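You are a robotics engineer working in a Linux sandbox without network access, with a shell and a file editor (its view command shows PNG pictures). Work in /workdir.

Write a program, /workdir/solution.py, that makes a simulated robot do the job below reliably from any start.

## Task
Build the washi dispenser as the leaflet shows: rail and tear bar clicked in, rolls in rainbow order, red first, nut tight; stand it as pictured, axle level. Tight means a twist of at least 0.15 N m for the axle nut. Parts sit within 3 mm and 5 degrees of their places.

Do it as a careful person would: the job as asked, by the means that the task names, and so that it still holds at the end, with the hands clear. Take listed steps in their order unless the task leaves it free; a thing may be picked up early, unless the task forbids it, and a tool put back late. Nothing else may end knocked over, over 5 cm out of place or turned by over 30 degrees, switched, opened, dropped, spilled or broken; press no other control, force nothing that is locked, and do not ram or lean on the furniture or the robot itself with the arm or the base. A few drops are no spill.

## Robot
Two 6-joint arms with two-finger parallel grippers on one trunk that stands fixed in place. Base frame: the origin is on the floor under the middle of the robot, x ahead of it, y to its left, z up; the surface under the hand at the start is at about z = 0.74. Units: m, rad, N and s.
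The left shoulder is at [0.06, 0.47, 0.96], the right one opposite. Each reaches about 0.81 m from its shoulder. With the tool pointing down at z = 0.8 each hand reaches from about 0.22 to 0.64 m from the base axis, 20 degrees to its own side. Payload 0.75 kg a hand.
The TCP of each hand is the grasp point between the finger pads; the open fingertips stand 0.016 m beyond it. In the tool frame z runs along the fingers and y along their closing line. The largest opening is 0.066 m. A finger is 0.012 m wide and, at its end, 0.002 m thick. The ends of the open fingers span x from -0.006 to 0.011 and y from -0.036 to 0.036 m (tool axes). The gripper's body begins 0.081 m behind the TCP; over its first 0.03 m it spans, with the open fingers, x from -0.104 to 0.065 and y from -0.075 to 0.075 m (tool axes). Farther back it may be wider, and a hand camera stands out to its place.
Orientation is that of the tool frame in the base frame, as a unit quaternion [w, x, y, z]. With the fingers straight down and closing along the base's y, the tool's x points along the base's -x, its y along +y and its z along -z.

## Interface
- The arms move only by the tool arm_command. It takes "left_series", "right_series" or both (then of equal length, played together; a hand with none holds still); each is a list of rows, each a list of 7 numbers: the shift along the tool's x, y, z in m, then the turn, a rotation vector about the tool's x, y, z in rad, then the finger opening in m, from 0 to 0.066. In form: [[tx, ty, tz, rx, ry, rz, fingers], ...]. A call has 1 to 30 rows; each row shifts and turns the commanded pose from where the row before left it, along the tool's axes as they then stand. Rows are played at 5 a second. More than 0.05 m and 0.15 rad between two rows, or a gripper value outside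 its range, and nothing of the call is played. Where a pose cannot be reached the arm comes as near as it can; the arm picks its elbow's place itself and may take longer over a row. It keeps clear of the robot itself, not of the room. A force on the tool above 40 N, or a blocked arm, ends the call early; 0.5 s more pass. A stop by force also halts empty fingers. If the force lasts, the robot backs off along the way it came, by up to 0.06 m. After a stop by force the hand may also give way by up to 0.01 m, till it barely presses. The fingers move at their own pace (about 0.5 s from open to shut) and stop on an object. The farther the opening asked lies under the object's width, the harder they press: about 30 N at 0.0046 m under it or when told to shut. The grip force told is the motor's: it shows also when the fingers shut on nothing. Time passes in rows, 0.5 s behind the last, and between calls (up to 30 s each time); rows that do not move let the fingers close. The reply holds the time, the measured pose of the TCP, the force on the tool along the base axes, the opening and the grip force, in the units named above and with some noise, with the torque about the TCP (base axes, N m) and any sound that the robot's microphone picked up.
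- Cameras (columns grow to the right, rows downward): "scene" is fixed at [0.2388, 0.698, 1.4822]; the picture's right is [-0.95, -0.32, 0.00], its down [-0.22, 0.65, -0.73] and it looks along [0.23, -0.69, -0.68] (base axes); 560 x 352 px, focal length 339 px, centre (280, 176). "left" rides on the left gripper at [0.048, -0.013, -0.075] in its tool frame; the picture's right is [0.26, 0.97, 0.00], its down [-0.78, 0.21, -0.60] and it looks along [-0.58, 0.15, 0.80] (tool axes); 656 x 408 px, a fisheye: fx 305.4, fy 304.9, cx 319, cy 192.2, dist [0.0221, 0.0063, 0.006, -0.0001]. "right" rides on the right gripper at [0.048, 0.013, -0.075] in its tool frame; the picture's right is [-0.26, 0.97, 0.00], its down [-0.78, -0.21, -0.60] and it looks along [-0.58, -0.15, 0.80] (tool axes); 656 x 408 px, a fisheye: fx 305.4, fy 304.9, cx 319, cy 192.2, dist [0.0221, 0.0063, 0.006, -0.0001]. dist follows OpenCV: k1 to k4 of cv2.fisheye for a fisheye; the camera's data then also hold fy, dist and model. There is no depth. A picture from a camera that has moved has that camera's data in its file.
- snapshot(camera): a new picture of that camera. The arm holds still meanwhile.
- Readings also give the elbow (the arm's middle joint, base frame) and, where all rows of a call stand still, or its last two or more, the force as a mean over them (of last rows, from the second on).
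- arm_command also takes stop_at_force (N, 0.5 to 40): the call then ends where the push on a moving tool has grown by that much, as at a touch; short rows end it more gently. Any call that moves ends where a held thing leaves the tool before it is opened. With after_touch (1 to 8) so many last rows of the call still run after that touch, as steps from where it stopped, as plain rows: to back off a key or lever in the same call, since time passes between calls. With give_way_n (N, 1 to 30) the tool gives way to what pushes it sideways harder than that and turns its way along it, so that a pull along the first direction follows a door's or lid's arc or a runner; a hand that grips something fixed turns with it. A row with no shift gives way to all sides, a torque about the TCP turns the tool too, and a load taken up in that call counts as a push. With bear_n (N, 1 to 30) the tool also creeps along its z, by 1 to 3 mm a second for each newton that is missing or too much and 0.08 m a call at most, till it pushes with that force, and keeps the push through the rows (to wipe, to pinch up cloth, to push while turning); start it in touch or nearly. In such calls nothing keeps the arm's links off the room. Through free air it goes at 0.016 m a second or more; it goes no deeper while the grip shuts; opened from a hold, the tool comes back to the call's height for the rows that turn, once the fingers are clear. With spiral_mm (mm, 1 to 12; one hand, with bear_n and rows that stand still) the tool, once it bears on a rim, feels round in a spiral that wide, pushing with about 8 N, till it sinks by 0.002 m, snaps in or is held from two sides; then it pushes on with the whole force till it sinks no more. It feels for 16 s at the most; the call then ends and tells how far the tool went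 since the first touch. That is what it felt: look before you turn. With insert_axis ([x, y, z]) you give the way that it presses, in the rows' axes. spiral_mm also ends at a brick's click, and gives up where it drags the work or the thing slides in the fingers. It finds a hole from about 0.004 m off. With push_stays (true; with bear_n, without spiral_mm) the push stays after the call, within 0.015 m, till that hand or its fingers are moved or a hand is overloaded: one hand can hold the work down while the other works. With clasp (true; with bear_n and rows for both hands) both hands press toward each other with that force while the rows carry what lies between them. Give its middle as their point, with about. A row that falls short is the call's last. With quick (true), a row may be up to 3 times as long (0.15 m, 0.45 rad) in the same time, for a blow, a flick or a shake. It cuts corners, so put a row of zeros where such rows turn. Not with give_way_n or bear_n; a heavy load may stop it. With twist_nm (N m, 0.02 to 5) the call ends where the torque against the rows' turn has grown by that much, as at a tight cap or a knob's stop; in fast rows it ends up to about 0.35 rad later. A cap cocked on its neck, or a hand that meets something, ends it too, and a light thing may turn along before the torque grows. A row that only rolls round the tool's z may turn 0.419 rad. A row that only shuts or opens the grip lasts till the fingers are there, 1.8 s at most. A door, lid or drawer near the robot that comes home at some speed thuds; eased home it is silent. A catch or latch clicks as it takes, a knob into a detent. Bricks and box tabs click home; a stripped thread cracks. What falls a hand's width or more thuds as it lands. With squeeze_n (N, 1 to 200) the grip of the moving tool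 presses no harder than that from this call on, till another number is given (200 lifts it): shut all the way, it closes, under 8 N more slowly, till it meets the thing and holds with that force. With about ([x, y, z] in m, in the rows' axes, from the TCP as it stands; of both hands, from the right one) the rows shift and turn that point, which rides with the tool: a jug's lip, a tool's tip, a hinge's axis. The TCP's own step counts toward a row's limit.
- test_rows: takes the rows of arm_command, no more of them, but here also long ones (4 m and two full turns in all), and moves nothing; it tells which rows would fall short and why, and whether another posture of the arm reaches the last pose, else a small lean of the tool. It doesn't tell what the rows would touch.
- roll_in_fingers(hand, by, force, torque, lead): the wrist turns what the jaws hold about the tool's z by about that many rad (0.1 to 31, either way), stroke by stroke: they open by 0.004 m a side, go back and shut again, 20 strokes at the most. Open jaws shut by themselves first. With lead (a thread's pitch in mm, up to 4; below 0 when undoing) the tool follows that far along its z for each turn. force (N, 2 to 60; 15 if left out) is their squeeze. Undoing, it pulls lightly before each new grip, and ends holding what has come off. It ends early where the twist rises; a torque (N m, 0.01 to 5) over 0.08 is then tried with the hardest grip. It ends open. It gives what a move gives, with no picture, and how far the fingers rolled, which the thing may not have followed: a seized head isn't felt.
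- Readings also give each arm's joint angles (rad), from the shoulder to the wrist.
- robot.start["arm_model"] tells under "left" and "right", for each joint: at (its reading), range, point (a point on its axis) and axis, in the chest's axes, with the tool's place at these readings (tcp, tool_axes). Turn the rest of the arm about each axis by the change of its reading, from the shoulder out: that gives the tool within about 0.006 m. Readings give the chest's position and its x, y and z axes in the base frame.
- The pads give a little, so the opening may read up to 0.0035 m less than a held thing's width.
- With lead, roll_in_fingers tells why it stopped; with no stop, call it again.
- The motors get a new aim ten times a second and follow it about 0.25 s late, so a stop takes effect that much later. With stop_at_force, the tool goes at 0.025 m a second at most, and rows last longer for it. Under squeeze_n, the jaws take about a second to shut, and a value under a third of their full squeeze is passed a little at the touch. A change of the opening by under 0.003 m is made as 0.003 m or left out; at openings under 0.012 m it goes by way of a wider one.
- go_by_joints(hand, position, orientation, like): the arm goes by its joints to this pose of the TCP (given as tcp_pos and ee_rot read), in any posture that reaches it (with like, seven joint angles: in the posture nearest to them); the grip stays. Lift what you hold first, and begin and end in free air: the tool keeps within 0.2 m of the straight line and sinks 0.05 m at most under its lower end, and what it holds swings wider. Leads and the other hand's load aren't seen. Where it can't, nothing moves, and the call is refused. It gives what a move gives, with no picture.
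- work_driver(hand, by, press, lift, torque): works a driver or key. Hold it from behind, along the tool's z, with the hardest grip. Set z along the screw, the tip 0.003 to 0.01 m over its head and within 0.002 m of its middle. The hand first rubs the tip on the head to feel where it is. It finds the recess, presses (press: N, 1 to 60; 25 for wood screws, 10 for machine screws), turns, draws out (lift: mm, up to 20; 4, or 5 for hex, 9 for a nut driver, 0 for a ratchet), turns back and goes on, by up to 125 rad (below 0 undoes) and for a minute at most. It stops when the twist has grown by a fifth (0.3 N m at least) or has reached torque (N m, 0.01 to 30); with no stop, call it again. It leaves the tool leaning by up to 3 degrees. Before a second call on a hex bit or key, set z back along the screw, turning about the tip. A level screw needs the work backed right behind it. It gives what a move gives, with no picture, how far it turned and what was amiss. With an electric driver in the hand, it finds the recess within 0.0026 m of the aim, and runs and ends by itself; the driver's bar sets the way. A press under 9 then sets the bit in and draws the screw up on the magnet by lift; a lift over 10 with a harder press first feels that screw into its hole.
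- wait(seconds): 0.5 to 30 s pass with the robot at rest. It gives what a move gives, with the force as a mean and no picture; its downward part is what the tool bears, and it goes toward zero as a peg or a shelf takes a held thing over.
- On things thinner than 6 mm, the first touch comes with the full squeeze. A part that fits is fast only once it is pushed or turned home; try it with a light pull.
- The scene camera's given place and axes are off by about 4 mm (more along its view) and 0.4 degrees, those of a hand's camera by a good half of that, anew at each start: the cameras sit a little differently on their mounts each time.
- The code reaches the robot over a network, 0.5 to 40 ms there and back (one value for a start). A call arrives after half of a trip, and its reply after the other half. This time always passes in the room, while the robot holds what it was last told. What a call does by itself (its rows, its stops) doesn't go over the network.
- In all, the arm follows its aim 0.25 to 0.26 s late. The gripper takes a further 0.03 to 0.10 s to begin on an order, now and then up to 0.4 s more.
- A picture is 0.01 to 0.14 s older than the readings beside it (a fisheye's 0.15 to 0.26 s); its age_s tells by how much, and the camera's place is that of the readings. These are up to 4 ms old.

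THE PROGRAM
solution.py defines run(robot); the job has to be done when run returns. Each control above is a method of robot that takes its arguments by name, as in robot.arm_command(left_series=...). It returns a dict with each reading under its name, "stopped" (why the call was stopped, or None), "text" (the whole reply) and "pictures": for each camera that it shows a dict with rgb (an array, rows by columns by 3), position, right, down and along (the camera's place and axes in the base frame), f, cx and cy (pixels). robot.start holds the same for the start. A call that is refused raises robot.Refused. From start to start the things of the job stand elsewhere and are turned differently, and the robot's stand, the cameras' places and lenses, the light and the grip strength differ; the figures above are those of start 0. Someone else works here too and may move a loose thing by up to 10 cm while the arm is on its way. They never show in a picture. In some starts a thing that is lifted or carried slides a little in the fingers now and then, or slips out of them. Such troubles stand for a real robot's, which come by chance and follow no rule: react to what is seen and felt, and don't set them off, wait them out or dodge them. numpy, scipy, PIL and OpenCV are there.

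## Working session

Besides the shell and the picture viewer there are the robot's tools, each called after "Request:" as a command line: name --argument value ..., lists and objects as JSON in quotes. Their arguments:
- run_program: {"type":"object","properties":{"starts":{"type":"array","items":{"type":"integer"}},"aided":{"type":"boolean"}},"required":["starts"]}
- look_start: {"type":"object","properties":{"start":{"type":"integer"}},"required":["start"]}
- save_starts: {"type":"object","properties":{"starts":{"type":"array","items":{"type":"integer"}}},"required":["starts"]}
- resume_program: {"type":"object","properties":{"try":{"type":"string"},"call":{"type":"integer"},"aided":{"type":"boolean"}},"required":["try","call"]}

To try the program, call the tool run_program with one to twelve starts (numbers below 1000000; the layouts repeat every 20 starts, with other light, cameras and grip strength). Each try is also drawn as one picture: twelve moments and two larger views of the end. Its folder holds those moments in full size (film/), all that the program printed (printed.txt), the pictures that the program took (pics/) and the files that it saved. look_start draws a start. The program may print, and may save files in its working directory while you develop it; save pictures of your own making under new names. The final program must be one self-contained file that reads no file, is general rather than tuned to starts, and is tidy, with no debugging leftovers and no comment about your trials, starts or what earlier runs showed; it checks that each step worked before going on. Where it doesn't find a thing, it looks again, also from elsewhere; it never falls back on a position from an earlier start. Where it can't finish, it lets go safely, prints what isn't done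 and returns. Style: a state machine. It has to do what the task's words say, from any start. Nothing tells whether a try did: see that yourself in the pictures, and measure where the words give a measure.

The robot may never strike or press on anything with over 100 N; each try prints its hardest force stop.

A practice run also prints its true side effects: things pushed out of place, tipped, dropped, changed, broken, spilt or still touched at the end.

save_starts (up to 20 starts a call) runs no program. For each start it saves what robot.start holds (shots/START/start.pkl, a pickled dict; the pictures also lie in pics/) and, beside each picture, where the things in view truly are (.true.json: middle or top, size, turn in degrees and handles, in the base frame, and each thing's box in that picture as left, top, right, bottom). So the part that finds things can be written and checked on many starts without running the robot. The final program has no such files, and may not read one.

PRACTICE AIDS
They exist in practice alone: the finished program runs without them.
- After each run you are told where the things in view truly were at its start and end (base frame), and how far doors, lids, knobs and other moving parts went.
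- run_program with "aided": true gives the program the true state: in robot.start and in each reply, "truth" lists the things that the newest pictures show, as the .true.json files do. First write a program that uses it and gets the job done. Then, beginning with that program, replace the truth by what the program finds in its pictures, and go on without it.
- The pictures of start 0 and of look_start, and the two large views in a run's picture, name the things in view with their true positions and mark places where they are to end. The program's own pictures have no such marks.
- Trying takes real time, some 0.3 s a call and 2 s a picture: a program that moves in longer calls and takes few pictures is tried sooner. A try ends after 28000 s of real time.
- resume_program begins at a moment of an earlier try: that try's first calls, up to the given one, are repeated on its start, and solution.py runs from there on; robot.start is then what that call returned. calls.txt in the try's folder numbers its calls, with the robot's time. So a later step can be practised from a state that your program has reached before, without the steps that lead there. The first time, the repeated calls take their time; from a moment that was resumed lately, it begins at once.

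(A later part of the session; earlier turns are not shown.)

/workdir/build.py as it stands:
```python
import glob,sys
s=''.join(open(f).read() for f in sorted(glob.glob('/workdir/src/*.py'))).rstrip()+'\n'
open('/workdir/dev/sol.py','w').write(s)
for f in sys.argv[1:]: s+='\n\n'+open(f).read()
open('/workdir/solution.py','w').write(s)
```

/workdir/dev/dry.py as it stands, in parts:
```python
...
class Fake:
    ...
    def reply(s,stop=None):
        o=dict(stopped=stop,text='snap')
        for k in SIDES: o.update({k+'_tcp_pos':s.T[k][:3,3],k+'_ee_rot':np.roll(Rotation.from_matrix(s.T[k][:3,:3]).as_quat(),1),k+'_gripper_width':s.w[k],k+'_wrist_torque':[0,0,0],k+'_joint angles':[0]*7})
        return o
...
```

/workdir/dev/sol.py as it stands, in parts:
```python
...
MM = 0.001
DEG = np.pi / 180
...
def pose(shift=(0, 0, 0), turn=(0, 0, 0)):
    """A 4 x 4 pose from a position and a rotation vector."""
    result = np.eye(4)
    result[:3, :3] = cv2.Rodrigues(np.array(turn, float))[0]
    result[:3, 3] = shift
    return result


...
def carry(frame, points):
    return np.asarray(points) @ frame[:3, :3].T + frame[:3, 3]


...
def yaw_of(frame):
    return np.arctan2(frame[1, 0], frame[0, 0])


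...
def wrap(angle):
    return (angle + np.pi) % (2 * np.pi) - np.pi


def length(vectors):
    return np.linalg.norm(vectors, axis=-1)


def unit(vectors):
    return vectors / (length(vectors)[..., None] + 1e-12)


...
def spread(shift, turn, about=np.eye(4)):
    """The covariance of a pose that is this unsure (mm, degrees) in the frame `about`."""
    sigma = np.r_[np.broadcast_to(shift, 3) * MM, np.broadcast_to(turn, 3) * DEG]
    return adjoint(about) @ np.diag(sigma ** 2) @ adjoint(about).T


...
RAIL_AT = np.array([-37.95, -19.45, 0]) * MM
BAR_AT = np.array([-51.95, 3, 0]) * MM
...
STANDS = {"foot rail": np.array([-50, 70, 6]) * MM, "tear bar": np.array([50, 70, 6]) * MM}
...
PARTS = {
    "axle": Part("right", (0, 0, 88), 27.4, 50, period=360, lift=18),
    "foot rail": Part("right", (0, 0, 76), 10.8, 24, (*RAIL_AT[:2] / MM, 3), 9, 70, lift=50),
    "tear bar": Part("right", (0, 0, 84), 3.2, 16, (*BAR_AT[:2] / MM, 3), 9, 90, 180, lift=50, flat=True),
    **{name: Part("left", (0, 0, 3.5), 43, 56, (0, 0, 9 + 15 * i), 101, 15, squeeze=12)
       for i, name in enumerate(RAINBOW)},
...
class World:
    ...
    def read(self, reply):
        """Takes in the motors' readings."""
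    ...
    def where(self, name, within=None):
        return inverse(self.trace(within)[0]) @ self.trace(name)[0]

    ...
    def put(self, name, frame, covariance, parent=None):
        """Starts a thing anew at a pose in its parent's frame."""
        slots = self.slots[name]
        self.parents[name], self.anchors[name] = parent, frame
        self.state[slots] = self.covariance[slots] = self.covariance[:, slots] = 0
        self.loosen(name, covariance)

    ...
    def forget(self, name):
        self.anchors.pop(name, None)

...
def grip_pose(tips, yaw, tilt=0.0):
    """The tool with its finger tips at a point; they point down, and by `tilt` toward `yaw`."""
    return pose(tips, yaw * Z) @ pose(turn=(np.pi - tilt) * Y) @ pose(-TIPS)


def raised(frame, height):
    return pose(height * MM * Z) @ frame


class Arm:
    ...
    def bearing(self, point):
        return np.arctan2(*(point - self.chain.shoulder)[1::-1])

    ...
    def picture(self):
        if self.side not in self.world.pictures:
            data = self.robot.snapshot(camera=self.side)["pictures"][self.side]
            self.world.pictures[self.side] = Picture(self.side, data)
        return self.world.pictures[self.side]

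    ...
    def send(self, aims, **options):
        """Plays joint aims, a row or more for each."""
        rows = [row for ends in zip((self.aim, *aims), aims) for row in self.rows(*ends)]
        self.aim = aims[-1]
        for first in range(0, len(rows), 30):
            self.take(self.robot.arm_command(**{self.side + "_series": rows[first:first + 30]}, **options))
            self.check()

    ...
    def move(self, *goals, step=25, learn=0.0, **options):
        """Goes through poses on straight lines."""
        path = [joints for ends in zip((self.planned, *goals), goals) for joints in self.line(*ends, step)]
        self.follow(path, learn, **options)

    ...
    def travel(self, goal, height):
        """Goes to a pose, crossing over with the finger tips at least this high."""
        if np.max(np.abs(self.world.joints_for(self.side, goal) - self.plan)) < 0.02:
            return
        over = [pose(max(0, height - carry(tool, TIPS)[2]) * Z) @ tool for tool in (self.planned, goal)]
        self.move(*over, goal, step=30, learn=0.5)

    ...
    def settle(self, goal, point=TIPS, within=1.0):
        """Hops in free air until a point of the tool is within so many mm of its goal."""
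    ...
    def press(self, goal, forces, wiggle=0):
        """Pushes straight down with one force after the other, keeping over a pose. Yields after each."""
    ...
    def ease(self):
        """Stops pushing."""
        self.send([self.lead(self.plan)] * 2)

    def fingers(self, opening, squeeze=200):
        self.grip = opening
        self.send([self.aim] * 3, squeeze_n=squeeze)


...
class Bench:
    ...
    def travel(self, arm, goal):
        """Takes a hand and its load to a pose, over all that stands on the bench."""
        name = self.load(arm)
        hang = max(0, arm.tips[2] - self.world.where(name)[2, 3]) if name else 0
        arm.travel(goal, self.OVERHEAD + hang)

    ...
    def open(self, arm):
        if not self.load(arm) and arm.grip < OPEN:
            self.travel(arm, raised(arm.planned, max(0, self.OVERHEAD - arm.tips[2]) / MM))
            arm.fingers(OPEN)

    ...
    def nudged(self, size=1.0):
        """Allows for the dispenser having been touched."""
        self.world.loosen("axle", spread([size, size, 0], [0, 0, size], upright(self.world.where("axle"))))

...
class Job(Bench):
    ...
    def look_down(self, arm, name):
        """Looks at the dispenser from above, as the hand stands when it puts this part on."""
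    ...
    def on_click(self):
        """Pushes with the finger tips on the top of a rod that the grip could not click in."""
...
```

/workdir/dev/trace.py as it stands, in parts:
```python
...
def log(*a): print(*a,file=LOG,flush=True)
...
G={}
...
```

View /workdir/runs/020_start13/film.png

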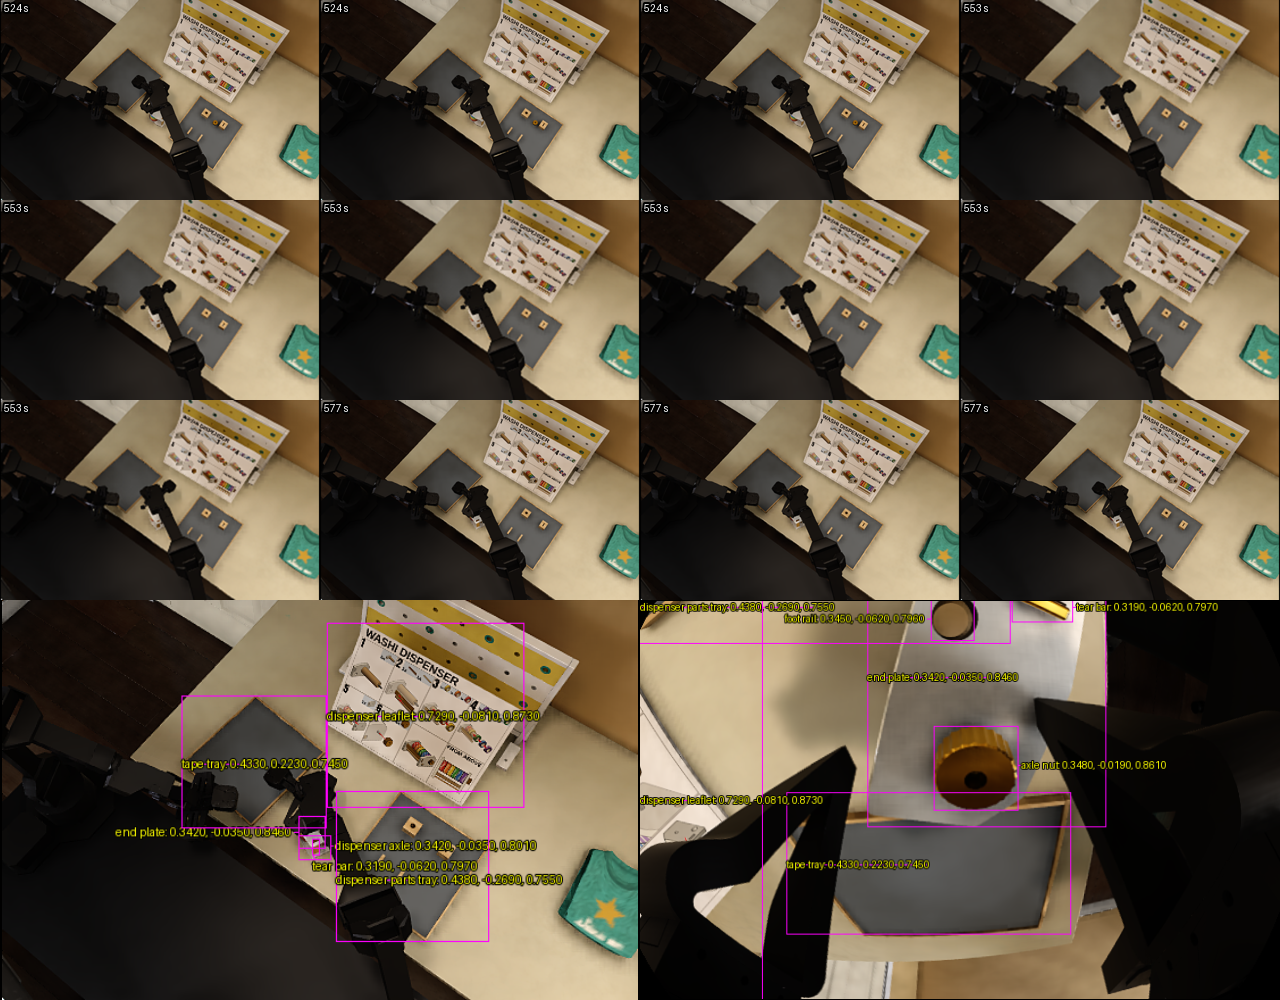

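```bash
cd /workdir; cat > dev/opt.py <<'E'
RESUME='035:4:150'
def state(tag):
    s=G['spy'];o=s.last
    log('EXP',s.n,tag,'%.1f'%(o['right_gripper_width']/MM),o['right_grip_force'],'F',o['right_force'],*[(s.raw[k]['foot_top_z'],s.raw[k]['tilt']) for k in('axle','foot rail','tear bar')])
def STOP(job):
    w,arm=job.world,job.right
    def peek(tag):
        arm.picture();job.left.picture();state(tag)
    for rnd in range(2):
        job.look_down(arm,'tear bar')
        A=w.where('axle');d=BAR_AT+[-.002,.008,0]-RAIL_AT;mid=RAIL_AT+unit(d)*(length(d)-.006)/2
        yaw=yaw_of(A)+np.arctan2(d[1],d[0])+np.pi/2
        yaw=min((yaw,yaw+np.pi),key=lambda y:abs(wrap(y-arm.bearing(A[:3,3]))))
        g=grip_pose(carry(A,mid+.098*Z),yaw)
        job.travel(arm,raised(g,30));arm.fingers(.056);arm.settle(raised(g,20));arm.settle(g)
        for f in (3,6,10,15,22,200):
            arm.fingers(0,f);arm.send([arm.aim]*5);peek('squeeze %d'%f)
        arm.fingers(.056);peek('open');arm.move(raised(g,40));peek('up')
        job.look_down(arm,'tear bar')
        for n in STANDS:
            job.todo=[n];w.put(n,pose(np.array(PARTS[n].seat)*MM),spread(.1,.1),'axle')
            try: job.on_click()
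            except Setback as e: pass
            arm.move(raised(arm.planned,20));peek('pressed '+n);w.forget(n)
    return True
E
python3 build.py dev/trace.py dev/opt.py
```

```text
(no output)
```

Request:
resume_program --try "035_start4" --call 150 --aided true

```text
start 4: the program ran to its end; ended at 352 s after 134 calls; force stops 0; side effects: none; picture: runs/038_start4/film.png
truly, at the start (base frame, m): dispenser axle middle [0.531, -0.043, 0.8], turned 6.0 degrees; red striped washi roll middle [0.542, 0.205, 0.753], turned 90.0 degrees; orange striped washi roll middle [0.384, 0.223, 0.753], turned 16.0 degrees; yellow striped washi roll middle [0.542, 0.127, 0.753], turned 90.0 degrees; green striped washi roll middle [0.462, 0.264, 0.753], turned 85.0 degrees; blue striped washi roll middle [0.583, 0.268, 0.753], turned -70.0 degrees; purple striped washi roll middle [0.393, 0.138, 0.753], turned -157.0 degrees; end plate middle [0.434, -0.274, 0.762], turned -83.0 degrees; tear bar middle [0.564, -0.342, 0.8], turned -83.0 degrees; foot rail middle [0.551, -0.244, 0.8], turned -83.0 degrees; axle nut middle [0.614, -0.398, 0.751], turned -40.0 degrees; dispenser parts tray middle [0.488, -0.303, 0.755], turned -83.0 degrees; tape tray middle [0.492, 0.205, 0.745], turned -90.0 degrees
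truly, at the end (base frame, m): dispenser axle middle [0.371, -0.016, 0.8], turned -99.0 degrees; red striped washi roll middle [0.542, 0.205, 0.753], turned 90.0 degrees; orange striped washi roll middle [0.384, 0.223, 0.753], turned 16.0 degrees; yellow striped washi roll middle [0.542, 0.127, 0.753], turned 90.0 degrees; green striped washi roll middle [0.462, 0.264, 0.753], turned 85.0 degrees; blue striped washi roll middle [0.583, 0.268, 0.753], turned -70.0 degrees; purple striped washi roll middle [0.393, 0.138, 0.753], turned -157.0 degrees; end plate middle [0.433, -0.274, 0.762], turned -83.0 degrees; tear bar middle [0.388, 0.019, 0.797], turned -99.0 degrees; foot rail middle [0.358, 0.009, 0.796], turned -133.0 degrees; axle nut middle [0.612, -0.398, 0.751], turned -40.0 degrees; tape tray middle [0.492, 0.205, 0.745], turned -90.0 degrees; dispenser parts tray middle [0.487, -0.303, 0.755], turned -83.0 degrees
EXC
```

```bash
cd /workdir; grep -v -E "settle" runs/038_start4/log.txt | cut -c1-200 | head -70; tail -3 runs/038_start4/log.txt
```

```text
resumed 150 0.0004576491222539133
STATE #150 FETCH ['red'] clock 204 real 0 cpu 0
  see 152 l axle True 215/0.76/0.3 g0  [402.4 -31.9 740.1][  0.1  -0.1 -54. ] [0.382, -0.013] yaw -53.0 tilt 0 z [0.74, 0.861]
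  see 153 r axle True 263/0.86/1.2 g0  [402.3 -32.  740.1][  0.1  -0.1 -54.1] [0.382, -0.013] yaw -53.0 tilt 0 z [0.74, 0.861]
  shut 163 r 38.7 5.1
EXP 166 squeeze 3 38.7 4.9 F [2.5, 2.2, 3.0] ([0.74, 0.861], 0) ([0.742, 0.85], 1) ([0.742, 0.85], 0)
  shut 167 r 38.7 4.9
EXP 170 squeeze 6 38.7 5.3 F [2.7, 1.8, 3.3] ([0.74, 0.861], 0) ([0.742, 0.85], 1) ([0.742, 0.85], 0)
   #171 TEXT ['heard: pop']
  shut 171 r 27.9 8.7
EXP 174 squeeze 10 27.9 8.6 F [1.7, 2.0, 3.7] ([0.74, 0.861], 0) ([0.742, 0.85], 0) ([0.742, 0.851], 7)
  shut 175 r 27.3 15.6
EXP 178 squeeze 15 27.3 15.3 F [2.2, 3.4, 4.5] ([0.74, 0.862], 0) ([0.742, 0.85], 1) ([0.743, 0.851], 7)
  shut 179 r 27.3 19.9
EXP 182 squeeze 22 27.3 19.0 F [-2.0, -3.7, 2.0] ([0.74, 0.862], 0) ([0.742, 0.85], 1) ([0.743, 0.851], 7)
  shut 183 r 27.0 32.0
EXP 186 squeeze 200 27.0 31.7 F [-2.3, -3.4, 1.9] ([0.74, 0.862], 1) ([0.742, 0.85], 1) ([0.743, 0.851], 7)
EXP 189 open 55.8 0.1 F [-2.6, -4.1, 0.2] ([0.74, 0.861], 0) ([0.742, 0.85], 0) ([0.742, 0.851], 7)
EXP 192 up 55.8 0.1 F [0.3, -0.5, -4.6] ([0.74, 0.861], 0) ([0.742, 0.85], 0) ([0.742, 0.851], 7)
  see 196 l axle True 212/0.58/3.8 g0  [401.  -31.8 740.1][  0.1  -0.1 -57.5] [0.379, -0.011] yaw -58.0 tilt 0 z [0.74, 0.861]
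  see 197 r axle True 269/0.70/4.1 g0  [399.2 -31.8 740.1][  0.1  -0.1 -58.8] [0.379, -0.011] yaw -58.0 tilt 0 z [0.74, 0.861]
  sink 204 r [-1.3 -0.1 -0.3] 3 [-2.0, -6.1, 5.2]
EXP 217 pressed foot rail 2.7 0.1 F [0.1, -0.6, -3.7] ([0.74, 0.861], 0) ([0.742, 0.85], 0) ([0.742, 0.851], 7)
  sink 228 r [-0.1 -1.3  1. ] 3 [-5.5, -7.9, 4.6]
SETBACK #234 the tear bar does not click in [] @ on_click
EXP 237 pressed tear bar 2.7 0.1 F [0.5, -1.5, -3.1] ([0.74, 0.861], 0) ([0.742, 0.85], 0) ([0.743, 0.851], 7)
  see 241 l axle True 212/0.56/0.8 g0  [398.7 -31.2 740.1][  0.1  -0.1 -58.9] [0.379, -0.01] yaw -59.0 tilt 0 z [0.74, 0.861]
  see 242 r axle True 272/0.70/2.0 g0  [397.9 -31.  740.1][  0.1  -0.1 -59.5] [0.379, -0.01] yaw -59.0 tilt 0 z [0.74, 0.861]
  shut 248 r 28.5 5.6
EXP 251 squeeze 3 28.5 4.8 F [-3.5, -6.2, 1.1] ([0.74, 0.862], 1) ([0.742, 0.851], 1) ([0.743, 0.852], 7)
  shut 252 r 28.5 5.3
EXP 255 squeeze 6 28.5 5.4 F [-3.1, -5.2, 0.7] ([0.74, 0.862], 1) ([0.742, 0.851], 1) ([0.743, 0.852], 7)
  shut 256 r 28.2 8.0
EXP 259 squeeze 10 27.9 7.7 F [-3.2, -5.4, 1.0] ([0.74, 0.862], 1) ([0.742, 0.851], 1) ([0.743, 0.852], 7)
  shut 260 r 27.3 14.3
EXP 263 squeeze 15 19.5 13.1 F [3.4, 5.7, 3.8] ([0.74, 0.861], 0) ([0.742, 0.85], 0) ([0.742, 0.851], 13)
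  shut 264 r 17.7 17.3
EXP 267 squeeze 22 17.1 17.7 F [2.2, 3.4, 2.5] ([0.74, 0.861], 0) ([0.742, 0.85], 0) ([0.742, 0.85], 16)
  shut 268 r 16.2 33.1
EXP 271 squeeze 200 15.9 32.8 F [-2.3, -2.7, 0.6] ([0.74, 0.861], 0) ([0.742, 0.85], 1) ([0.742, 0.85], 17)
EXP 274 open 55.8 0.1 F [-2.7, -3.4, 0.0] ([0.74, 0.861], 0) ([0.742, 0.85], 0) ([0.743, 0.852], 5)
EXP 277 up 55.8 0.0 F [-0.4, -0.8, -3.7] ([0.74, 0.861], 0) ([0.742, 0.85], 0) ([0.742, 0.852], 7)
  see 281 l axle False 257/0.39/4.0 g1  [397.9 -31.  740.1][  0.1  -0.1 -59.5] [0.371, -0.016] yaw -99.0 tilt 0 z [0.74, 0.861]
  see 282 r axle False 267/0.25/3.2 g1  [397.9 -31.  740.1][  0.1  -0.1 -59.5] [0.371, -0.016] yaw -99.0 tilt 0 z [0.74, 0.861]
  see 284 r axle True 242/0.84/1.1 g3  [380.7 -39.9 740.1][  0.    0.  -99.8] [0.371, -0.016] yaw -99.0 tilt 0 z [0.74, 0.861]
Traceback (most recent call last):
  File "solution.py", line 1755, in run
    if setbacks>globals().get('MOST',99) or globals().get('STOP',lambda j:0)(job): print('halt');break
                                            ~~~~~~~~~~~~~~~~~~~~~~~~~~~~~~~~^^^^^
  File "solution.py", line 1780, in STOP
    job.look_down(arm,'tear bar')
    ~~~~~~~~~~~~~^^^^^^^^^^^^^^^^
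  File "solution.py", line 1397, in look_down
    raise Setback("the dispenser has moved")
<run_path>.Setback: the dispenser has moved

    raise Setback("the dispenser has moved")
<run_path>.Setback: the dispenser has moved
```

```bash
cd /workdir; cat > dev/opt.py <<'E'
RESUME='035:4:396'
def state(tag):
    s=G['spy'];o=s.last
    log('EXP',s.n,tag,'%.1f'%(o['right_gripper_width']/MM),'F',o['right_force'],o['right_wrist_torque'][2],*[(s.raw[k]['foot_top_z'],s.raw[k]['centre'][2],s.raw[k]['tilt'],s.raw[k]['yaw']) for k in('axle','end plate','foot rail','tear bar')])
def STOP(job):
    w,arm=job.world,job.right
    def peek(tag):
        job.left.picture();state(tag)
    def look():
        job.nudged(4)
        for _ in range(2):
            try: return job.look_down(arm,'end plate')
            except Setback: pass
    for rnd in range(3):
        look()
        A=w.where('axle');g=grip_pose(carry(A,[-.006,-.003,.096]),yaw_of(A)+np.pi)
        job.travel(arm,raised(g,40));arm.settle(raised(g,28));arm.move(raised(g,5),step=6);arm.settle(g);arm.fingers(0)
        list(arm.press(arm.tool,(4,8,12,15)));peek('pressed');aim=arm.aim
        for way in (1,1,-1):
            for a in range(3,19,3):
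                arm.send([aim+[0,0,0,0,0,way*a*DEG]]*2);pop='pop' in arm.reply['text']
                if pop or a==18: peek('twist %d'%(way*a));break
            arm.send([aim]*4);peek('back')
        list(arm.press(arm.tool,(6,0)));arm.ease();arm.fingers(.066);arm.move(raised(g,45));peek('up')
        look()
        for n in STANDS:
            job.todo=[n];w.put(n,pose(np.array(PARTS[n].seat)*MM),spread(.1,.1),'axle')
            try: job.on_click()
            except Setback as e: pass
            arm.move(raised(arm.planned,20));peek('pressed '+n);w.forget(n)
    return True
E
python3 build.py dev/trace.py dev/opt.py
```

```text
(no output)
```

Request:
resume_program --try "035_start4" --call 396 --aided true

```text
start 4: the program ran to its end; ended at 832 s after 280 calls; force stops 0; side effects: none; picture: runs/039_start4/film.png
truly, at the start (base frame, m): dispenser axle middle [0.531, -0.043, 0.8], turned 6.0 degrees; red striped washi roll middle [0.542, 0.205, 0.753], turned 90.0 degrees; orange striped washi roll middle [0.384, 0.223, 0.753], turned 16.0 degrees; yellow striped washi roll middle [0.542, 0.127, 0.753], turned 90.0 degrees; green striped washi roll middle [0.462, 0.264, 0.753], turned 85.0 degrees; blue striped washi roll middle [0.583, 0.268, 0.753], turned -70.0 degrees; purple striped washi roll middle [0.393, 0.138, 0.753], turned -157.0 degrees; end plate middle [0.434, -0.274, 0.762], turned -83.0 degrees; tear bar middle [0.564, -0.342, 0.8], turned -83.0 degrees; foot rail middle [0.551, -0.244, 0.8], turned -83.0 degrees; axle nut middle [0.614, -0.398, 0.751], turned -40.0 degrees; dispenser parts tray middle [0.488, -0.303, 0.755], turned -83.0 degrees; tape tray middle [0.492, 0.205, 0.745], turned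 -90.0 degrees
truly, at the end (base frame, m): dispenser axle middle [0.382, -0.02, 0.8], turned -62.0 degrees; red striped washi roll middle [0.392, -0.033, 0.756], turned 68.0 degrees; orange striped washi roll middle [0.392, -0.032, 0.771], turned -35.0 degrees; yellow striped washi roll middle [0.392, -0.032, 0.786], turned 69.0 degrees; green striped washi roll middle [0.392, -0.032, 0.801], turned 61.0 degrees; blue striped washi roll middle [0.392, -0.032, 0.816], turned -105.0 degrees; purple striped washi roll middle [0.391, -0.032, 0.831], turned -165.0 degrees; end plate middle [0.335, -0.074, 0.744], turned -63.0 degrees; tear bar middle [0.37, 0.015, 0.796], turned -64.0 degrees; foot rail middle [0.357, -0.008, 0.796], turned -96.0 degrees; axle nut middle [0.612, -0.398, 0.751], turned -40.0 degrees; tape tray middle [0.492, 0.205, 0.745], turned -90.0 degrees; dispenser parts tray middle [0.487, -0.303, 0.755], turned -83.0 degrees; dispenser leaflet middle [0.803, -0.034, 0.873], turned -78.0 degrees
halt
```

```bash
cd /workdir; grep -v -E "settle|  see" runs/039_start4/log.txt | cut -c1-230 | head -70
```

```text
resumed 396 0.0012421156691836308
STATE #396 FETCH ['nut'] clock 515 real 0 cpu 1
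  shut 407 r 51.0 33.5
EXP 412 pressed 50.7 F [4.2, 5.3, 16.9] -0.02 ([0.74, 0.861], 0.8, 0, -51.0) ([0.847, 0.876], 0.861, 12, -53.0) ([0.742, 0.85], 0.796, 0, -85.0) ([0.742, 0.85], 0.796, 0, -53.0)
EXP 419 twist 18 50.1 F [-0.5, -2.1, 15.3] 0.21 ([0.74, 0.861], 0.8, 0, -52.0) ([0.845, 0.878], 0.861, 13, -70.0) ([0.742, 0.85], 0.796, 0, -86.0) ([0.742, 0.85], 0.796, 0, -53.0)
EXP 421 back 50.1 F [4.7, 4.2, 17.7] -0.05 ([0.74, 0.861], 0.8, 0, -52.0) ([0.846, 0.877], 0.861, 12, -53.0) ([0.742, 0.85], 0.796, 0, -86.0) ([0.742, 0.85], 0.796, 0, -53.0)
EXP 428 twist 18 50.1 F [3.1, 3.1, 14.0] 0.14 ([0.74, 0.861], 0.8, 0, -53.0) ([0.845, 0.878], 0.861, 13, -70.0) ([0.742, 0.85], 0.796, 0, -86.0) ([0.742, 0.85], 0.796, 0, -54.0)
EXP 430 back 50.1 F [3.3, 3.5, 17.2] -0.04 ([0.74, 0.861], 0.8, 0, -52.0) ([0.846, 0.877], 0.862, 12, -53.0) ([0.742, 0.85], 0.796, 0, -86.0) ([0.742, 0.85], 0.796, 0, -54.0)
EXP 437 twist -18 49.8 F [-1.8, -1.3, 15.2] -0.12 ([0.74, 0.861], 0.8, 0, -52.0) ([0.846, 0.876], 0.861, 12, -35.0) ([0.742, 0.85], 0.796, 0, -86.0) ([0.742, 0.85], 0.796, 0, -53.0)
EXP 439 back 49.8 F [-1.4, -1.4, 14.3] 0.12 ([0.74, 0.861], 0.8, 0, -52.0) ([0.846, 0.877], 0.861, 12, -52.0) ([0.742, 0.85], 0.796, 0, -86.0) ([0.742, 0.85], 0.796, 0, -54.0)
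EXP 445 up 65.7 F [-1.0, -0.2, -3.8] -0.04 ([0.74, 0.861], 0.8, 0, -52.0) ([0.843, 0.878], 0.86, 14, -51.0) ([0.742, 0.85], 0.796, 0, -86.0) ([0.742, 0.85], 0.796, 0, -54.0)
EXP 461 pressed foot rail 2.4 F [0.2, 0.3, -2.5] 0.08 ([0.74, 0.861], 0.8, 0, -53.0) ([0.842, 0.877], 0.86, 14, -49.0) ([0.742, 0.85], 0.796, 0, -86.0) ([0.742, 0.85], 0.796, 0, -54.0)
EXP 474 pressed tear bar 2.4 F [-1.6, -1.4, -2.5] 0.06 ([0.74, 0.861], 0.8, 0, -53.0) ([0.842, 0.876], 0.859, 14, -49.0) ([0.742, 0.85], 0.796, 0, -87.0) ([0.742, 0.85], 0.796, 0, -54.0)
  shut 491 r 51.0 32.7
EXP 496 pressed 50.4 F [-2.8, -3.6, 16.5] 0.04 ([0.74, 0.861], 0.8, 0, -53.0) ([0.842, 0.875], 0.858, 13, -52.0) ([0.742, 0.85], 0.796, 0, -87.0) ([0.742, 0.85], 0.796, 0, -54.0)
EXP 503 twist 18 50.4 F [-0.8, -1.0, 15.0] 0.25 ([0.74, 0.861], 0.8, 0, -55.0) ([0.843, 0.874], 0.858, 12, -70.0) ([0.742, 0.85], 0.796, 0, -89.0) ([0.742, 0.85], 0.796, 0, -56.0)
EXP 505 back 49.5 F [2.5, 4.7, 12.9] -0.08 ([0.74, 0.861], 0.8, 0, -55.0) ([0.841, 0.874], 0.858, 13, -55.0) ([0.742, 0.85], 0.796, 0, -89.0) ([0.742, 0.85], 0.796, 0, -56.0)
EXP 512 twist 18 49.5 F [2.8, 2.7, 12.2] 0.26 ([0.74, 0.861], 0.8, 0, -60.0) ([0.842, 0.874], 0.858, 12, -71.0) ([0.742, 0.85], 0.796, 0, -94.0) ([0.742, 0.85], 0.796, 0, -61.0)
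EXP 514 back 49.2 F [-5.2, -4.7, 12.1] -0.1 ([0.74, 0.861], 0.8, 0, -59.0) ([0.84, 0.874], 0.857, 13, -54.0) ([0.742, 0.85], 0.796, 0, -93.0) ([0.742, 0.85], 0.796, 0, -60.0)
EXP 521 twist -18 49.2 F [3.2, 6.4, 13.3] -0.18 ([0.74, 0.861], 0.8, 0, -58.0) ([0.839, 0.873], 0.856, 14, -36.0) ([0.742, 0.85], 0.796, 0, -92.0) ([0.742, 0.85], 0.796, 0, -60.0)
EXP 523 back 48.9 F [-3.8, -2.8, 9.9] 0.14 ([0.74, 0.861], 0.8, 0, -60.0) ([0.839, 0.872], 0.856, 13, -53.0) ([0.742, 0.85], 0.796, 0, -93.0) ([0.742, 0.85], 0.796, 0, -61.0)
EXP 529 up 65.7 F [4.9, 7.6, -0.6] -0.07 ([0.74, 0.861], 0.8, 0, -60.0) ([0.839, 0.873], 0.856, 14, -53.0) ([0.742, 0.85], 0.796, 0, -94.0) ([0.742, 0.85], 0.796, 0, -61.0)
  sink 546 r [ 0.3 -0.4  8.4] 3 [-0.5, -2.2, 11.8]
EXP 558 pressed foot rail 3.9 F [1.9, 3.7, -1.9] 0.03 ([0.74, 0.861], 0.8, 0, -60.0) ([0.741, 0.757], 0.749, 176, -63.0) ([0.742, 0.85], 0.796, 0, -94.0) ([0.742, 0.85], 0.796, 0, -62.0)
  sink 565 r [ 0.8  0.8 -0.6] 3 [4.6, 6.4, 9.4]
EXP 577 pressed tear bar 3.9 F [3.5, 2.7, -2.6] 0.1 ([0.74, 0.861], 0.8, 0, -60.0) ([0.74, 0.749], 0.744, 180, -63.0) ([0.742, 0.85], 0.796, 0, -94.0) ([0.742, 0.85], 0.796, 0, -61.0)
  shut 592 r 41.7 33.1
EXP 597 pressed 41.7 F [5.4, 5.3, 18.3] 0.06 ([0.74, 0.861], 0.8, 0, -60.0) ([0.74, 0.749], 0.744, 180, -63.0) ([0.742, 0.85], 0.796, 0, -94.0) ([0.742, 0.85], 0.796, 0, -62.0)
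EXP 604 twist 18 41.7 F [0.0, -3.3, 16.4] 0.17 ([0.74, 0.861], 0.8, 0, -62.0) ([0.74, 0.749], 0.744, 180, -63.0) ([0.742, 0.85], 0.796, 0, -96.0) ([0.742, 0.85], 0.796, 0, -63.0)
EXP 606 back 41.4 F [3.6, 2.5, 16.2] -0.07 ([0.74, 0.861], 0.8, 0, -62.0) ([0.74, 0.749], 0.744, 180, -63.0) ([0.742, 0.85], 0.796, 0, -96.0) ([0.742, 0.85], 0.796, 0, -63.0)
EXP 613 twist 18 41.4 F [3.7, 1.2, 15.2] 0.21 ([0.74, 0.861], 0.8, 0, -63.0) ([0.74, 0.749], 0.744, 180, -63.0) ([0.742, 0.85], 0.796, 0, -97.0) ([0.742, 0.85], 0.796, 0, -64.0)
EXP 615 back 41.4 F [2.7, 1.9, 15.3] -0.06 ([0.74, 0.861], 0.8, 0, -63.0) ([0.74, 0.749], 0.744, 180, -63.0) ([0.742, 0.85], 0.796, 0, -97.0) ([0.742, 0.85], 0.796, 0, -64.0)
EXP 622 twist -18 41.4 F [1.3, 0.5, 17.0] -0.11 ([0.74, 0.861], 0.8, 0, -62.0) ([0.74, 0.749], 0.744, 180, -63.0) ([0.742, 0.85], 0.796, 0, -96.0) ([0.742, 0.85], 0.796, 0, -63.0)
EXP 624 back 41.4 F [5.2, 6.4, 13.7] 0.06 ([0.74, 0.861], 0.8, 0, -62.0) ([0.74, 0.749], 0.744, 180, -63.0) ([0.742, 0.85], 0.796, 0, -96.0) ([0.742, 0.85], 0.796, 0, -64.0)
EXP 630 up 65.4 F [0.2, -0.6, -3.1] -0.08 ([0.74, 0.861], 0.8, 0, -62.0) ([0.74, 0.749], 0.744, 180, -63.0) ([0.742, 0.85], 0.796, 0, -96.0) ([0.742, 0.85], 0.796, 0, -64.0)
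  sink 645 r [-0.9 -0.2 -0.4] 3 [-5.0, -8.2, 4.4]
EXP 657 pressed foot rail 3.0 F [3.0, 2.0, -2.2] -0.07 ([0.74, 0.861], 0.8, 0, -63.0) ([0.74, 0.749], 0.744, 180, -63.0) ([0.742, 0.85], 0.796, 0, -96.0) ([0.742, 0.85], 0.796, 0, -64.0)
  sink 664 r [-0.4  0.5 -0.5] 3 [4.7, 6.0, 9.6]
EXP 676 pressed tear bar 3.0 F [2.6, 4.7, -2.2] -0.01 ([0.74, 0.861], 0.8, 0, -62.0) ([0.74, 0.749], 0.744, 180, -63.0) ([0.742, 0.85], 0.796, 0, -96.0) ([0.742, 0.85], 0.796, 0, -64.0)
END #676 ['tear bar'] setbacks 0 clock 832 real 704
  final axle [0.382, -0.02] yaw -62.0 tilt 0 z [0.74, 0.861]
  final foot rail [0.357, -0.008] yaw -96.0 tilt 0 z [0.742, 0.85]
  final tear bar [0.37, 0.015] yaw -64.0 tilt 0 z [0.742, 0.85]
  final red [0.392, -0.033] yaw 68.0 tilt 0 z [0.749, 0.764]
  final orange [0.392, -0.032] yaw -35.0 tilt 0 z [0.764, 0.779]
  final yellow [0.392, -0.032] yaw 69.0 tilt 0 z [0.779, 0.794]
  final green [0.392, -0.032] yaw 61.0 tilt 0 z [0.794, 0.809]
  final blue [0.392, -0.032] yaw -105.0 tilt 0 z [0.809, 0.824]
  final purple [0.391, -0.032] yaw -165.0 tilt 0 z [0.824, 0.839]
  final end plate [0.335, -0.074] yaw -63.0 tilt 180 z [0.74, 0.749]
  final nut [0.612, -0.398] yaw -40.0 tilt 0 z [0.746, 0.757]
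  final dispenser None
```

```bash
cd /workdir
python3 - <<'E'
s=open('/workdir/dev/opt.py').read()
s=s.replace("RESUME='035:4:396'\n","MOST=4\n").replace("    w,arm=job.world,job.right\n","""    w,arm=job.world,job.right
    if job.todo[0]=='red': job.todo=['end plate','nut']
    if job.todo[0]!='nut': return False
""")
s=s.replace("for rnd in range(3)","for rnd in range(2)")
open('/workdir/dev/opt.py','w').write(s)
E
python3 build.py dev/trace.py dev/opt.py
```

```text
(no output)
```

Request:
run_program --starts '[4,18]' --aided true

```text
start 4: the program ran to its end; ended at 483 s after 398 calls; force stops 0; side effects: none; picture: runs/040_start4/film.png
truly, at the start (base frame, m): dispenser axle middle [0.531, -0.043, 0.8], turned 6.0 degrees; red striped washi roll middle [0.542, 0.205, 0.753], turned 90.0 degrees; orange striped washi roll middle [0.384, 0.223, 0.753], turned 16.0 degrees; yellow striped washi roll middle [0.542, 0.127, 0.753], turned 90.0 degrees; green striped washi roll middle [0.462, 0.264, 0.753], turned 85.0 degrees; blue striped washi roll middle [0.583, 0.268, 0.753], turned -70.0 degrees; purple striped washi roll middle [0.393, 0.138, 0.753], turned -157.0 degrees; end plate middle [0.434, -0.274, 0.762], turned -83.0 degrees; tear bar middle [0.564, -0.342, 0.8], turned -83.0 degrees; foot rail middle [0.551, -0.244, 0.8], turned -83.0 degrees; axle nut middle [0.614, -0.398, 0.751], turned -40.0 degrees; dispenser parts tray middle [0.488, -0.303, 0.755], turned -83.0 degrees; tape tray middle [0.492, 0.205, 0.745], turned -90.0 degrees
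truly, at the end (base frame, m): dispenser axle middle [0.368, -0.004, 0.8], turned -48.0 degrees; red striped washi roll middle [0.542, 0.205, 0.753], turned 90.0 degrees; orange striped washi roll middle [0.384, 0.223, 0.753], turned 16.0 degrees; yellow striped washi roll middle [0.542, 0.127, 0.753], turned 90.0 degrees; green striped washi roll middle [0.462, 0.264, 0.753], turned 85.0 degrees; blue striped washi roll middle [0.583, 0.268, 0.753], turned -70.0 degrees; purple striped washi roll middle [0.393, 0.138, 0.753], turned -157.0 degrees; end plate middle [0.367, -0.004, 0.845], turned -49.0 degrees; tear bar middle [0.348, 0.027, 0.796], turned -49.0 degrees; foot rail middle [0.341, 0.002, 0.796], turned -83.0 degrees; axle nut middle [0.613, -0.397, 0.751], turned -40.0 degrees; tape tray middle [0.492, 0.205, 0.745], turned -90.0 degrees; dispenser parts tray middle [0.488, -0.303, 0.755], turned -83.0 degrees
halt

start 18: the program ran to its end; ended at 537 s after 429 calls; force stops 0; side effects: none; picture: runs/040_start18/film.png
truly, at the start (base frame, m): dispenser axle middle [0.533, -0.029, 0.8], turned -131.0 degrees; red striped washi roll middle [0.56, 0.285, 0.753], turned 88.0 degrees; orange striped washi roll middle [0.428, 0.281, 0.753], turned 92.0 degrees; yellow striped washi roll middle [0.489, 0.289, 0.753], turned 98.0 degrees; green striped washi roll middle [0.496, 0.378, 0.753], turned 147.0 degrees; blue striped washi roll middle [0.579, 0.345, 0.753], turned 94.0 degrees; purple striped washi roll middle [0.466, 0.208, 0.753], turned 5.0 degrees; end plate middle [0.428, -0.261, 0.762], turned -82.0 degrees; tear bar middle [0.558, -0.329, 0.8], turned -82.0 degrees; foot rail middle [0.545, -0.231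, 0.8], turned -82.0 degrees; axle nut middle [0.523, -0.392, 0.751], turned -131.0 degrees; tape tray middle [0.478, 0.283, 0.745], turned -88.0 degrees; dispenser parts tray middle [0.482, -0.29, 0.755], turned -82.0 degrees
truly, at the end (base frame, m): dispenser axle middle [0.367, -0.008, 0.8], turned -49.0 degrees; red striped washi roll middle [0.56, 0.285, 0.753], turned 88.0 degrees; orange striped washi roll middle [0.428, 0.281, 0.753], turned 92.0 degrees; yellow striped washi roll middle [0.489, 0.289, 0.753], turned 98.0 degrees; green striped washi roll middle [0.496, 0.378, 0.753], turned 147.0 degrees; blue striped washi roll middle [0.579, 0.345, 0.753], turned 94.0 degrees; purple striped washi roll middle [0.466, 0.208, 0.753], turned 5.0 degrees; end plate middle [0.367, -0.008, 0.845], turned -50.0 degrees; tear bar middle [0.348, 0.023, 0.796], turned -51.0 degrees; foot rail middle [0.34, -0.002, 0.796], turned -96.0 degrees; axle nut middle [0.522, -0.392, 0.751], turned -131.0 degrees; tape tray middle [0.478, 0.283, 0.745], turned -88.0 degrees; dispenser parts tray middle [0.481, -0.289, 0.755], turned -82.0 degrees
halt
```

```bash
cd /workdir; for s in 4 18; do grep -E "EXP|TEXT|SETB|Trace" runs/040_start$s/log.txt | cut -c1-230 | sed 's/\[0.74, 0.861\], 0.8, //' | head -70; done
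```

```text
   #118 TEXT ['heard: snap']
   #172 TEXT ['heard: snap']
EXP 231 pressed 55.2 F [2.9, 1.3, 19.3] 0.05 (0, -53.0) ([0.84, 0.85], 0.845, 1, -53.0) ([0.742, 0.85], 0.796, 0, -88.0) ([0.742, 0.85], 0.796, 0, -54.0)
EXP 238 twist 18 55.2 F [-1.4, -3.1, 16.6] 0.38 (0, -68.0) ([0.841, 0.85], 0.845, 0, -70.0) ([0.742, 0.85], 0.796, 0, -102.0) ([0.742, 0.85], 0.796, 0, -69.0)
EXP 240 back 55.2 F [-1.0, 0.3, 16.1] -0.27 (0, -55.0) ([0.841, 0.85], 0.845, 0, -55.0) ([0.742, 0.85], 0.796, 0, -90.0) ([0.742, 0.85], 0.796, 0, -56.0)
EXP 247 twist 18 55.2 F [-2.0, -3.4, 15.7] 0.46 (0, -68.0) ([0.841, 0.85], 0.845, 0, -70.0) ([0.742, 0.85], 0.796, 0, -102.0) ([0.742, 0.85], 0.796, 0, -69.0)
EXP 249 back 55.2 F [-0.8, 0.2, 16.9] -0.29 (0, -54.0) ([0.841, 0.85], 0.845, 0, -54.0) ([0.742, 0.85], 0.796, 0, -89.0) ([0.742, 0.85], 0.796, 0, -56.0)
EXP 256 twist -18 55.2 F [1.6, 4.1, 16.6] -0.33 (0, -39.0) ([0.841, 0.85], 0.845, 0, -37.0) ([0.742, 0.85], 0.796, 0, -73.0) ([0.742, 0.85], 0.796, 0, -40.0)
EXP 258 back 55.2 F [1.4, 0.8, 16.1] 0.31 (0, -50.0) ([0.841, 0.85], 0.845, 0, -52.0) ([0.742, 0.85], 0.796, 0, -85.0) ([0.742, 0.85], 0.796, 0, -51.0)
EXP 264 up 66.0 F [0.3, -1.2, -3.2] 0.07 (0, -51.0) ([0.835, 0.855], 0.845, 6, -51.0) ([0.742, 0.85], 0.796, 0, -85.0) ([0.742, 0.85], 0.796, 0, -52.0)
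EXP 286 pressed foot rail 3.0 F [-0.1, -1.4, -3.6] 0.08 (0, -51.0) ([0.835, 0.855], 0.845, 6, -52.0) ([0.742, 0.85], 0.796, 0, -86.0) ([0.742, 0.85], 0.796, 0, -52.0)
EXP 306 pressed tear bar 3.0 F [4.3, 7.0, -1.7] 0.03 (0, -51.0) ([0.834, 0.856], 0.845, 7, -51.0) ([0.742, 0.85], 0.796, 0, -85.0) ([0.742, 0.85], 0.796, 0, -52.0)
EXP 325 pressed 55.2 F [5.3, 5.0, 17.0] 0.11 (0, -51.0) ([0.839, 0.852], 0.845, 2, -51.0) ([0.742, 0.85], 0.796, 0, -85.0) ([0.742, 0.85], 0.796, 0, -52.0)
EXP 332 twist 18 55.2 F [3.9, 2.5, 17.9] 0.42 (0, -65.0) ([0.84, 0.85], 0.845, 1, -67.0) ([0.742, 0.85], 0.796, 0, -100.0) ([0.742, 0.85], 0.796, 0, -66.0)
EXP 334 back 55.2 F [1.4, 2.2, 16.4] -0.3 (0, -52.0) ([0.84, 0.85], 0.845, 0, -52.0) ([0.742, 0.85], 0.796, 0, -87.0) ([0.742, 0.85], 0.796, 0, -53.0)
EXP 341 twist 18 54.6 F [-0.1, -1.1, 16.7] 0.31 (0, -65.0) ([0.84, 0.85], 0.845, 0, -67.0) ([0.742, 0.85], 0.796, 0, -100.0) ([0.742, 0.85], 0.796, 0, -66.0)
EXP 343 back 53.7 F [-0.1, 0.9, 14.3] -0.26 (0, -52.0) ([0.84, 0.85], 0.845, 1, -51.0) ([0.742, 0.85], 0.796, 0, -87.0) ([0.742, 0.85], 0.796, 0, -53.0)
EXP 350 twist -18 53.7 F [2.3, 3.6, 16.3] -0.3 (0, -36.0) ([0.84, 0.85], 0.845, 1, -34.0) ([0.742, 0.85], 0.796, 0, -70.0) ([0.742, 0.85], 0.796, 0, -37.0)
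EXP 352 back 53.7 F [-2.5, -4.6, 13.7] 0.3 (0, -48.0) ([0.84, 0.85], 0.845, 1, -49.0) ([0.742, 0.85], 0.796, 0, -82.0) ([0.742, 0.85], 0.796, 0, -49.0)
EXP 358 up 65.7 F [-0.4, -0.2, -2.8] 0.08 (0, -48.0) ([0.837, 0.853], 0.845, 4, -49.0) ([0.742, 0.85], 0.796, 0, -83.0) ([0.742, 0.85], 0.796, 0, -49.0)
EXP 379 pressed foot rail 2.7 F [-0.2, -0.5, -3.1] -0.07 (0, -48.0) ([0.835, 0.855], 0.845, 6, -49.0) ([0.742, 0.85], 0.796, 0, -83.0) ([0.742, 0.85], 0.796, 0, -50.0)
EXP 398 pressed tear bar 2.7 F [0.9, 0.3, -3.2] 0.03 (0, -48.0) ([0.835, 0.855], 0.845, 6, -49.0) ([0.742, 0.85], 0.796, 0, -83.0) ([0.742, 0.85], 0.796, 0, -49.0)
   #111 TEXT ['heard: snap']
   #195 TEXT ['heard: snap']
EXP 258 pressed 55.1 F [0.4, -1.2, 17.2] 0.03 (0, -53.0) ([0.84, 0.851], 0.845, 1, -54.0) ([0.742, 0.85], 0.796, 0, -100.0) ([0.742, 0.85], 0.796, 0, -56.0)
EXP 265 twist 18 55.3 F [-2.0, -2.7, 15.1] 0.4 (0, -67.0) ([0.84, 0.85], 0.845, 1, -69.0) ([0.742, 0.85], 0.796, 0, -114.0) ([0.742, 0.85], 0.796, 0, -70.0)
EXP 267 back 55.1 F [-2.6, -3.7, 15.5] -0.29 (0, -55.0) ([0.84, 0.85], 0.845, 0, -54.0) ([0.742, 0.85], 0.796, 0, -102.0) ([0.742, 0.85], 0.796, 0, -57.0)
EXP 274 twist 18 53.8 F [1.1, -0.4, 15.6] 0.27 (0, -68.0) ([0.84, 0.85], 0.845, 1, -70.0) ([0.742, 0.85], 0.796, 0, -115.0) ([0.742, 0.85], 0.796, 0, -70.0)
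EXP 276 back 53.8 F [0.6, 0.9, 16.4] -0.29 (0, -54.0) ([0.84, 0.85], 0.845, 1, -53.0) ([0.742, 0.85], 0.796, 0, -101.0) ([0.742, 0.85], 0.796, 0, -57.0)
EXP 283 twist -18 53.8 F [4.6, 5.0, 15.4] -0.32 (0, -38.0) ([0.84, 0.85], 0.845, 1, -36.0) ([0.742, 0.85], 0.796, 0, -85.0) ([0.742, 0.85], 0.796, 0, -40.0)
EXP 285 back 53.8 F [0.2, -0.6, 15.2] 0.26 (0, -50.0) ([0.84, 0.851], 0.845, 1, -52.0) ([0.742, 0.85], 0.796, 0, -97.0) ([0.742, 0.85], 0.796, 0, -53.0)
EXP 291 up 65.7 F [3.0, 5.3, -1.8] 0.03 (0, -51.0) ([0.837, 0.853], 0.845, 4, -52.0) ([0.742, 0.85], 0.796, 0, -98.0) ([0.742, 0.85], 0.796, 0, -53.0)
EXP 312 pressed foot rail 3.2 F [0.2, 0.4, -2.7] -0.04 (0, -51.0) ([0.836, 0.854], 0.845, 5, -52.0) ([0.742, 0.85], 0.796, 0, -98.0) ([0.742, 0.85], 0.796, 0, -54.0)
EXP 332 pressed tear bar 3.2 F [0.4, 1.2, -2.2] 0.04 (0, -51.0) ([0.836, 0.854], 0.845, 5, -52.0) ([0.742, 0.85], 0.796, 0, -98.0) ([0.742, 0.85], 0.796, 0, -54.0)
EXP 350 pressed 55.1 F [-0.8, -1.4, 16.9] 0.06 (0, -51.0) ([0.84, 0.851], 0.845, 1, -52.0) ([0.742, 0.85], 0.796, 0, -98.0) ([0.742, 0.85], 0.796, 0, -54.0)
EXP 357 twist 18 55.1 F [1.1, 2.3, 16.9] 0.4 (0, -66.0) ([0.84, 0.85], 0.845, 0, -68.0) ([0.742, 0.85], 0.796, 0, -113.0) ([0.742, 0.85], 0.796, 0, -68.0)
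EXP 359 back 55.1 F [2.0, 3.8, 16.2] -0.26 (0, -53.0) ([0.841, 0.85], 0.845, 0, -52.0) ([0.742, 0.85], 0.796, 0, -99.0) ([0.742, 0.85], 0.796, 0, -55.0)
EXP 366 twist 18 54.0 F [3.1, 2.6, 15.4] 0.31 (0, -66.0) ([0.84, 0.85], 0.845, 0, -67.0) ([0.742, 0.85], 0.796, 0, -112.0) ([0.742, 0.85], 0.796, 0, -68.0)
EXP 368 back 53.8 F [0.7, 0.1, 14.1] -0.24 (0, -52.0) ([0.84, 0.85], 0.845, 0, -51.0) ([0.742, 0.85], 0.796, 0, -99.0) ([0.742, 0.85], 0.796, 0, -54.0)
EXP 375 twist -18 53.8 F [4.2, 5.2, 15.7] -0.33 (0, -35.0) ([0.84, 0.85], 0.845, 1, -34.0) ([0.742, 0.85], 0.796, 0, -82.0) ([0.742, 0.85], 0.796, 0, -38.0)
EXP 377 back 53.8 F [0.0, 0.4, 14.2] 0.26 (0, -48.0) ([0.84, 0.85], 0.845, 1, -50.0) ([0.742, 0.85], 0.796, 0, -95.0) ([0.742, 0.85], 0.796, 0, -51.0)
EXP 383 up 65.7 F [0.5, 0.0, -2.4] 0.1 (0, -49.0) ([0.837, 0.853], 0.845, 4, -50.0) ([0.742, 0.85], 0.796, 0, -96.0) ([0.742, 0.85], 0.796, 0, -51.0)
EXP 409 pressed foot rail 2.5 F [1.0, 0.3, -2.9] 0.02 (0, -49.0) ([0.836, 0.854], 0.845, 5, -50.0) ([0.742, 0.85], 0.796, 0, -96.0) ([0.742, 0.85], 0.796, 0, -51.0)
EXP 429 pressed tear bar 2.5 F [0.5, -0.8, -2.8] 0.05 (0, -49.0) ([0.836, 0.854], 0.845, 5, -50.0) ([0.742, 0.85], 0.796, 0, -96.0) ([0.742, 0.85], 0.796, 0, -51.0)
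```

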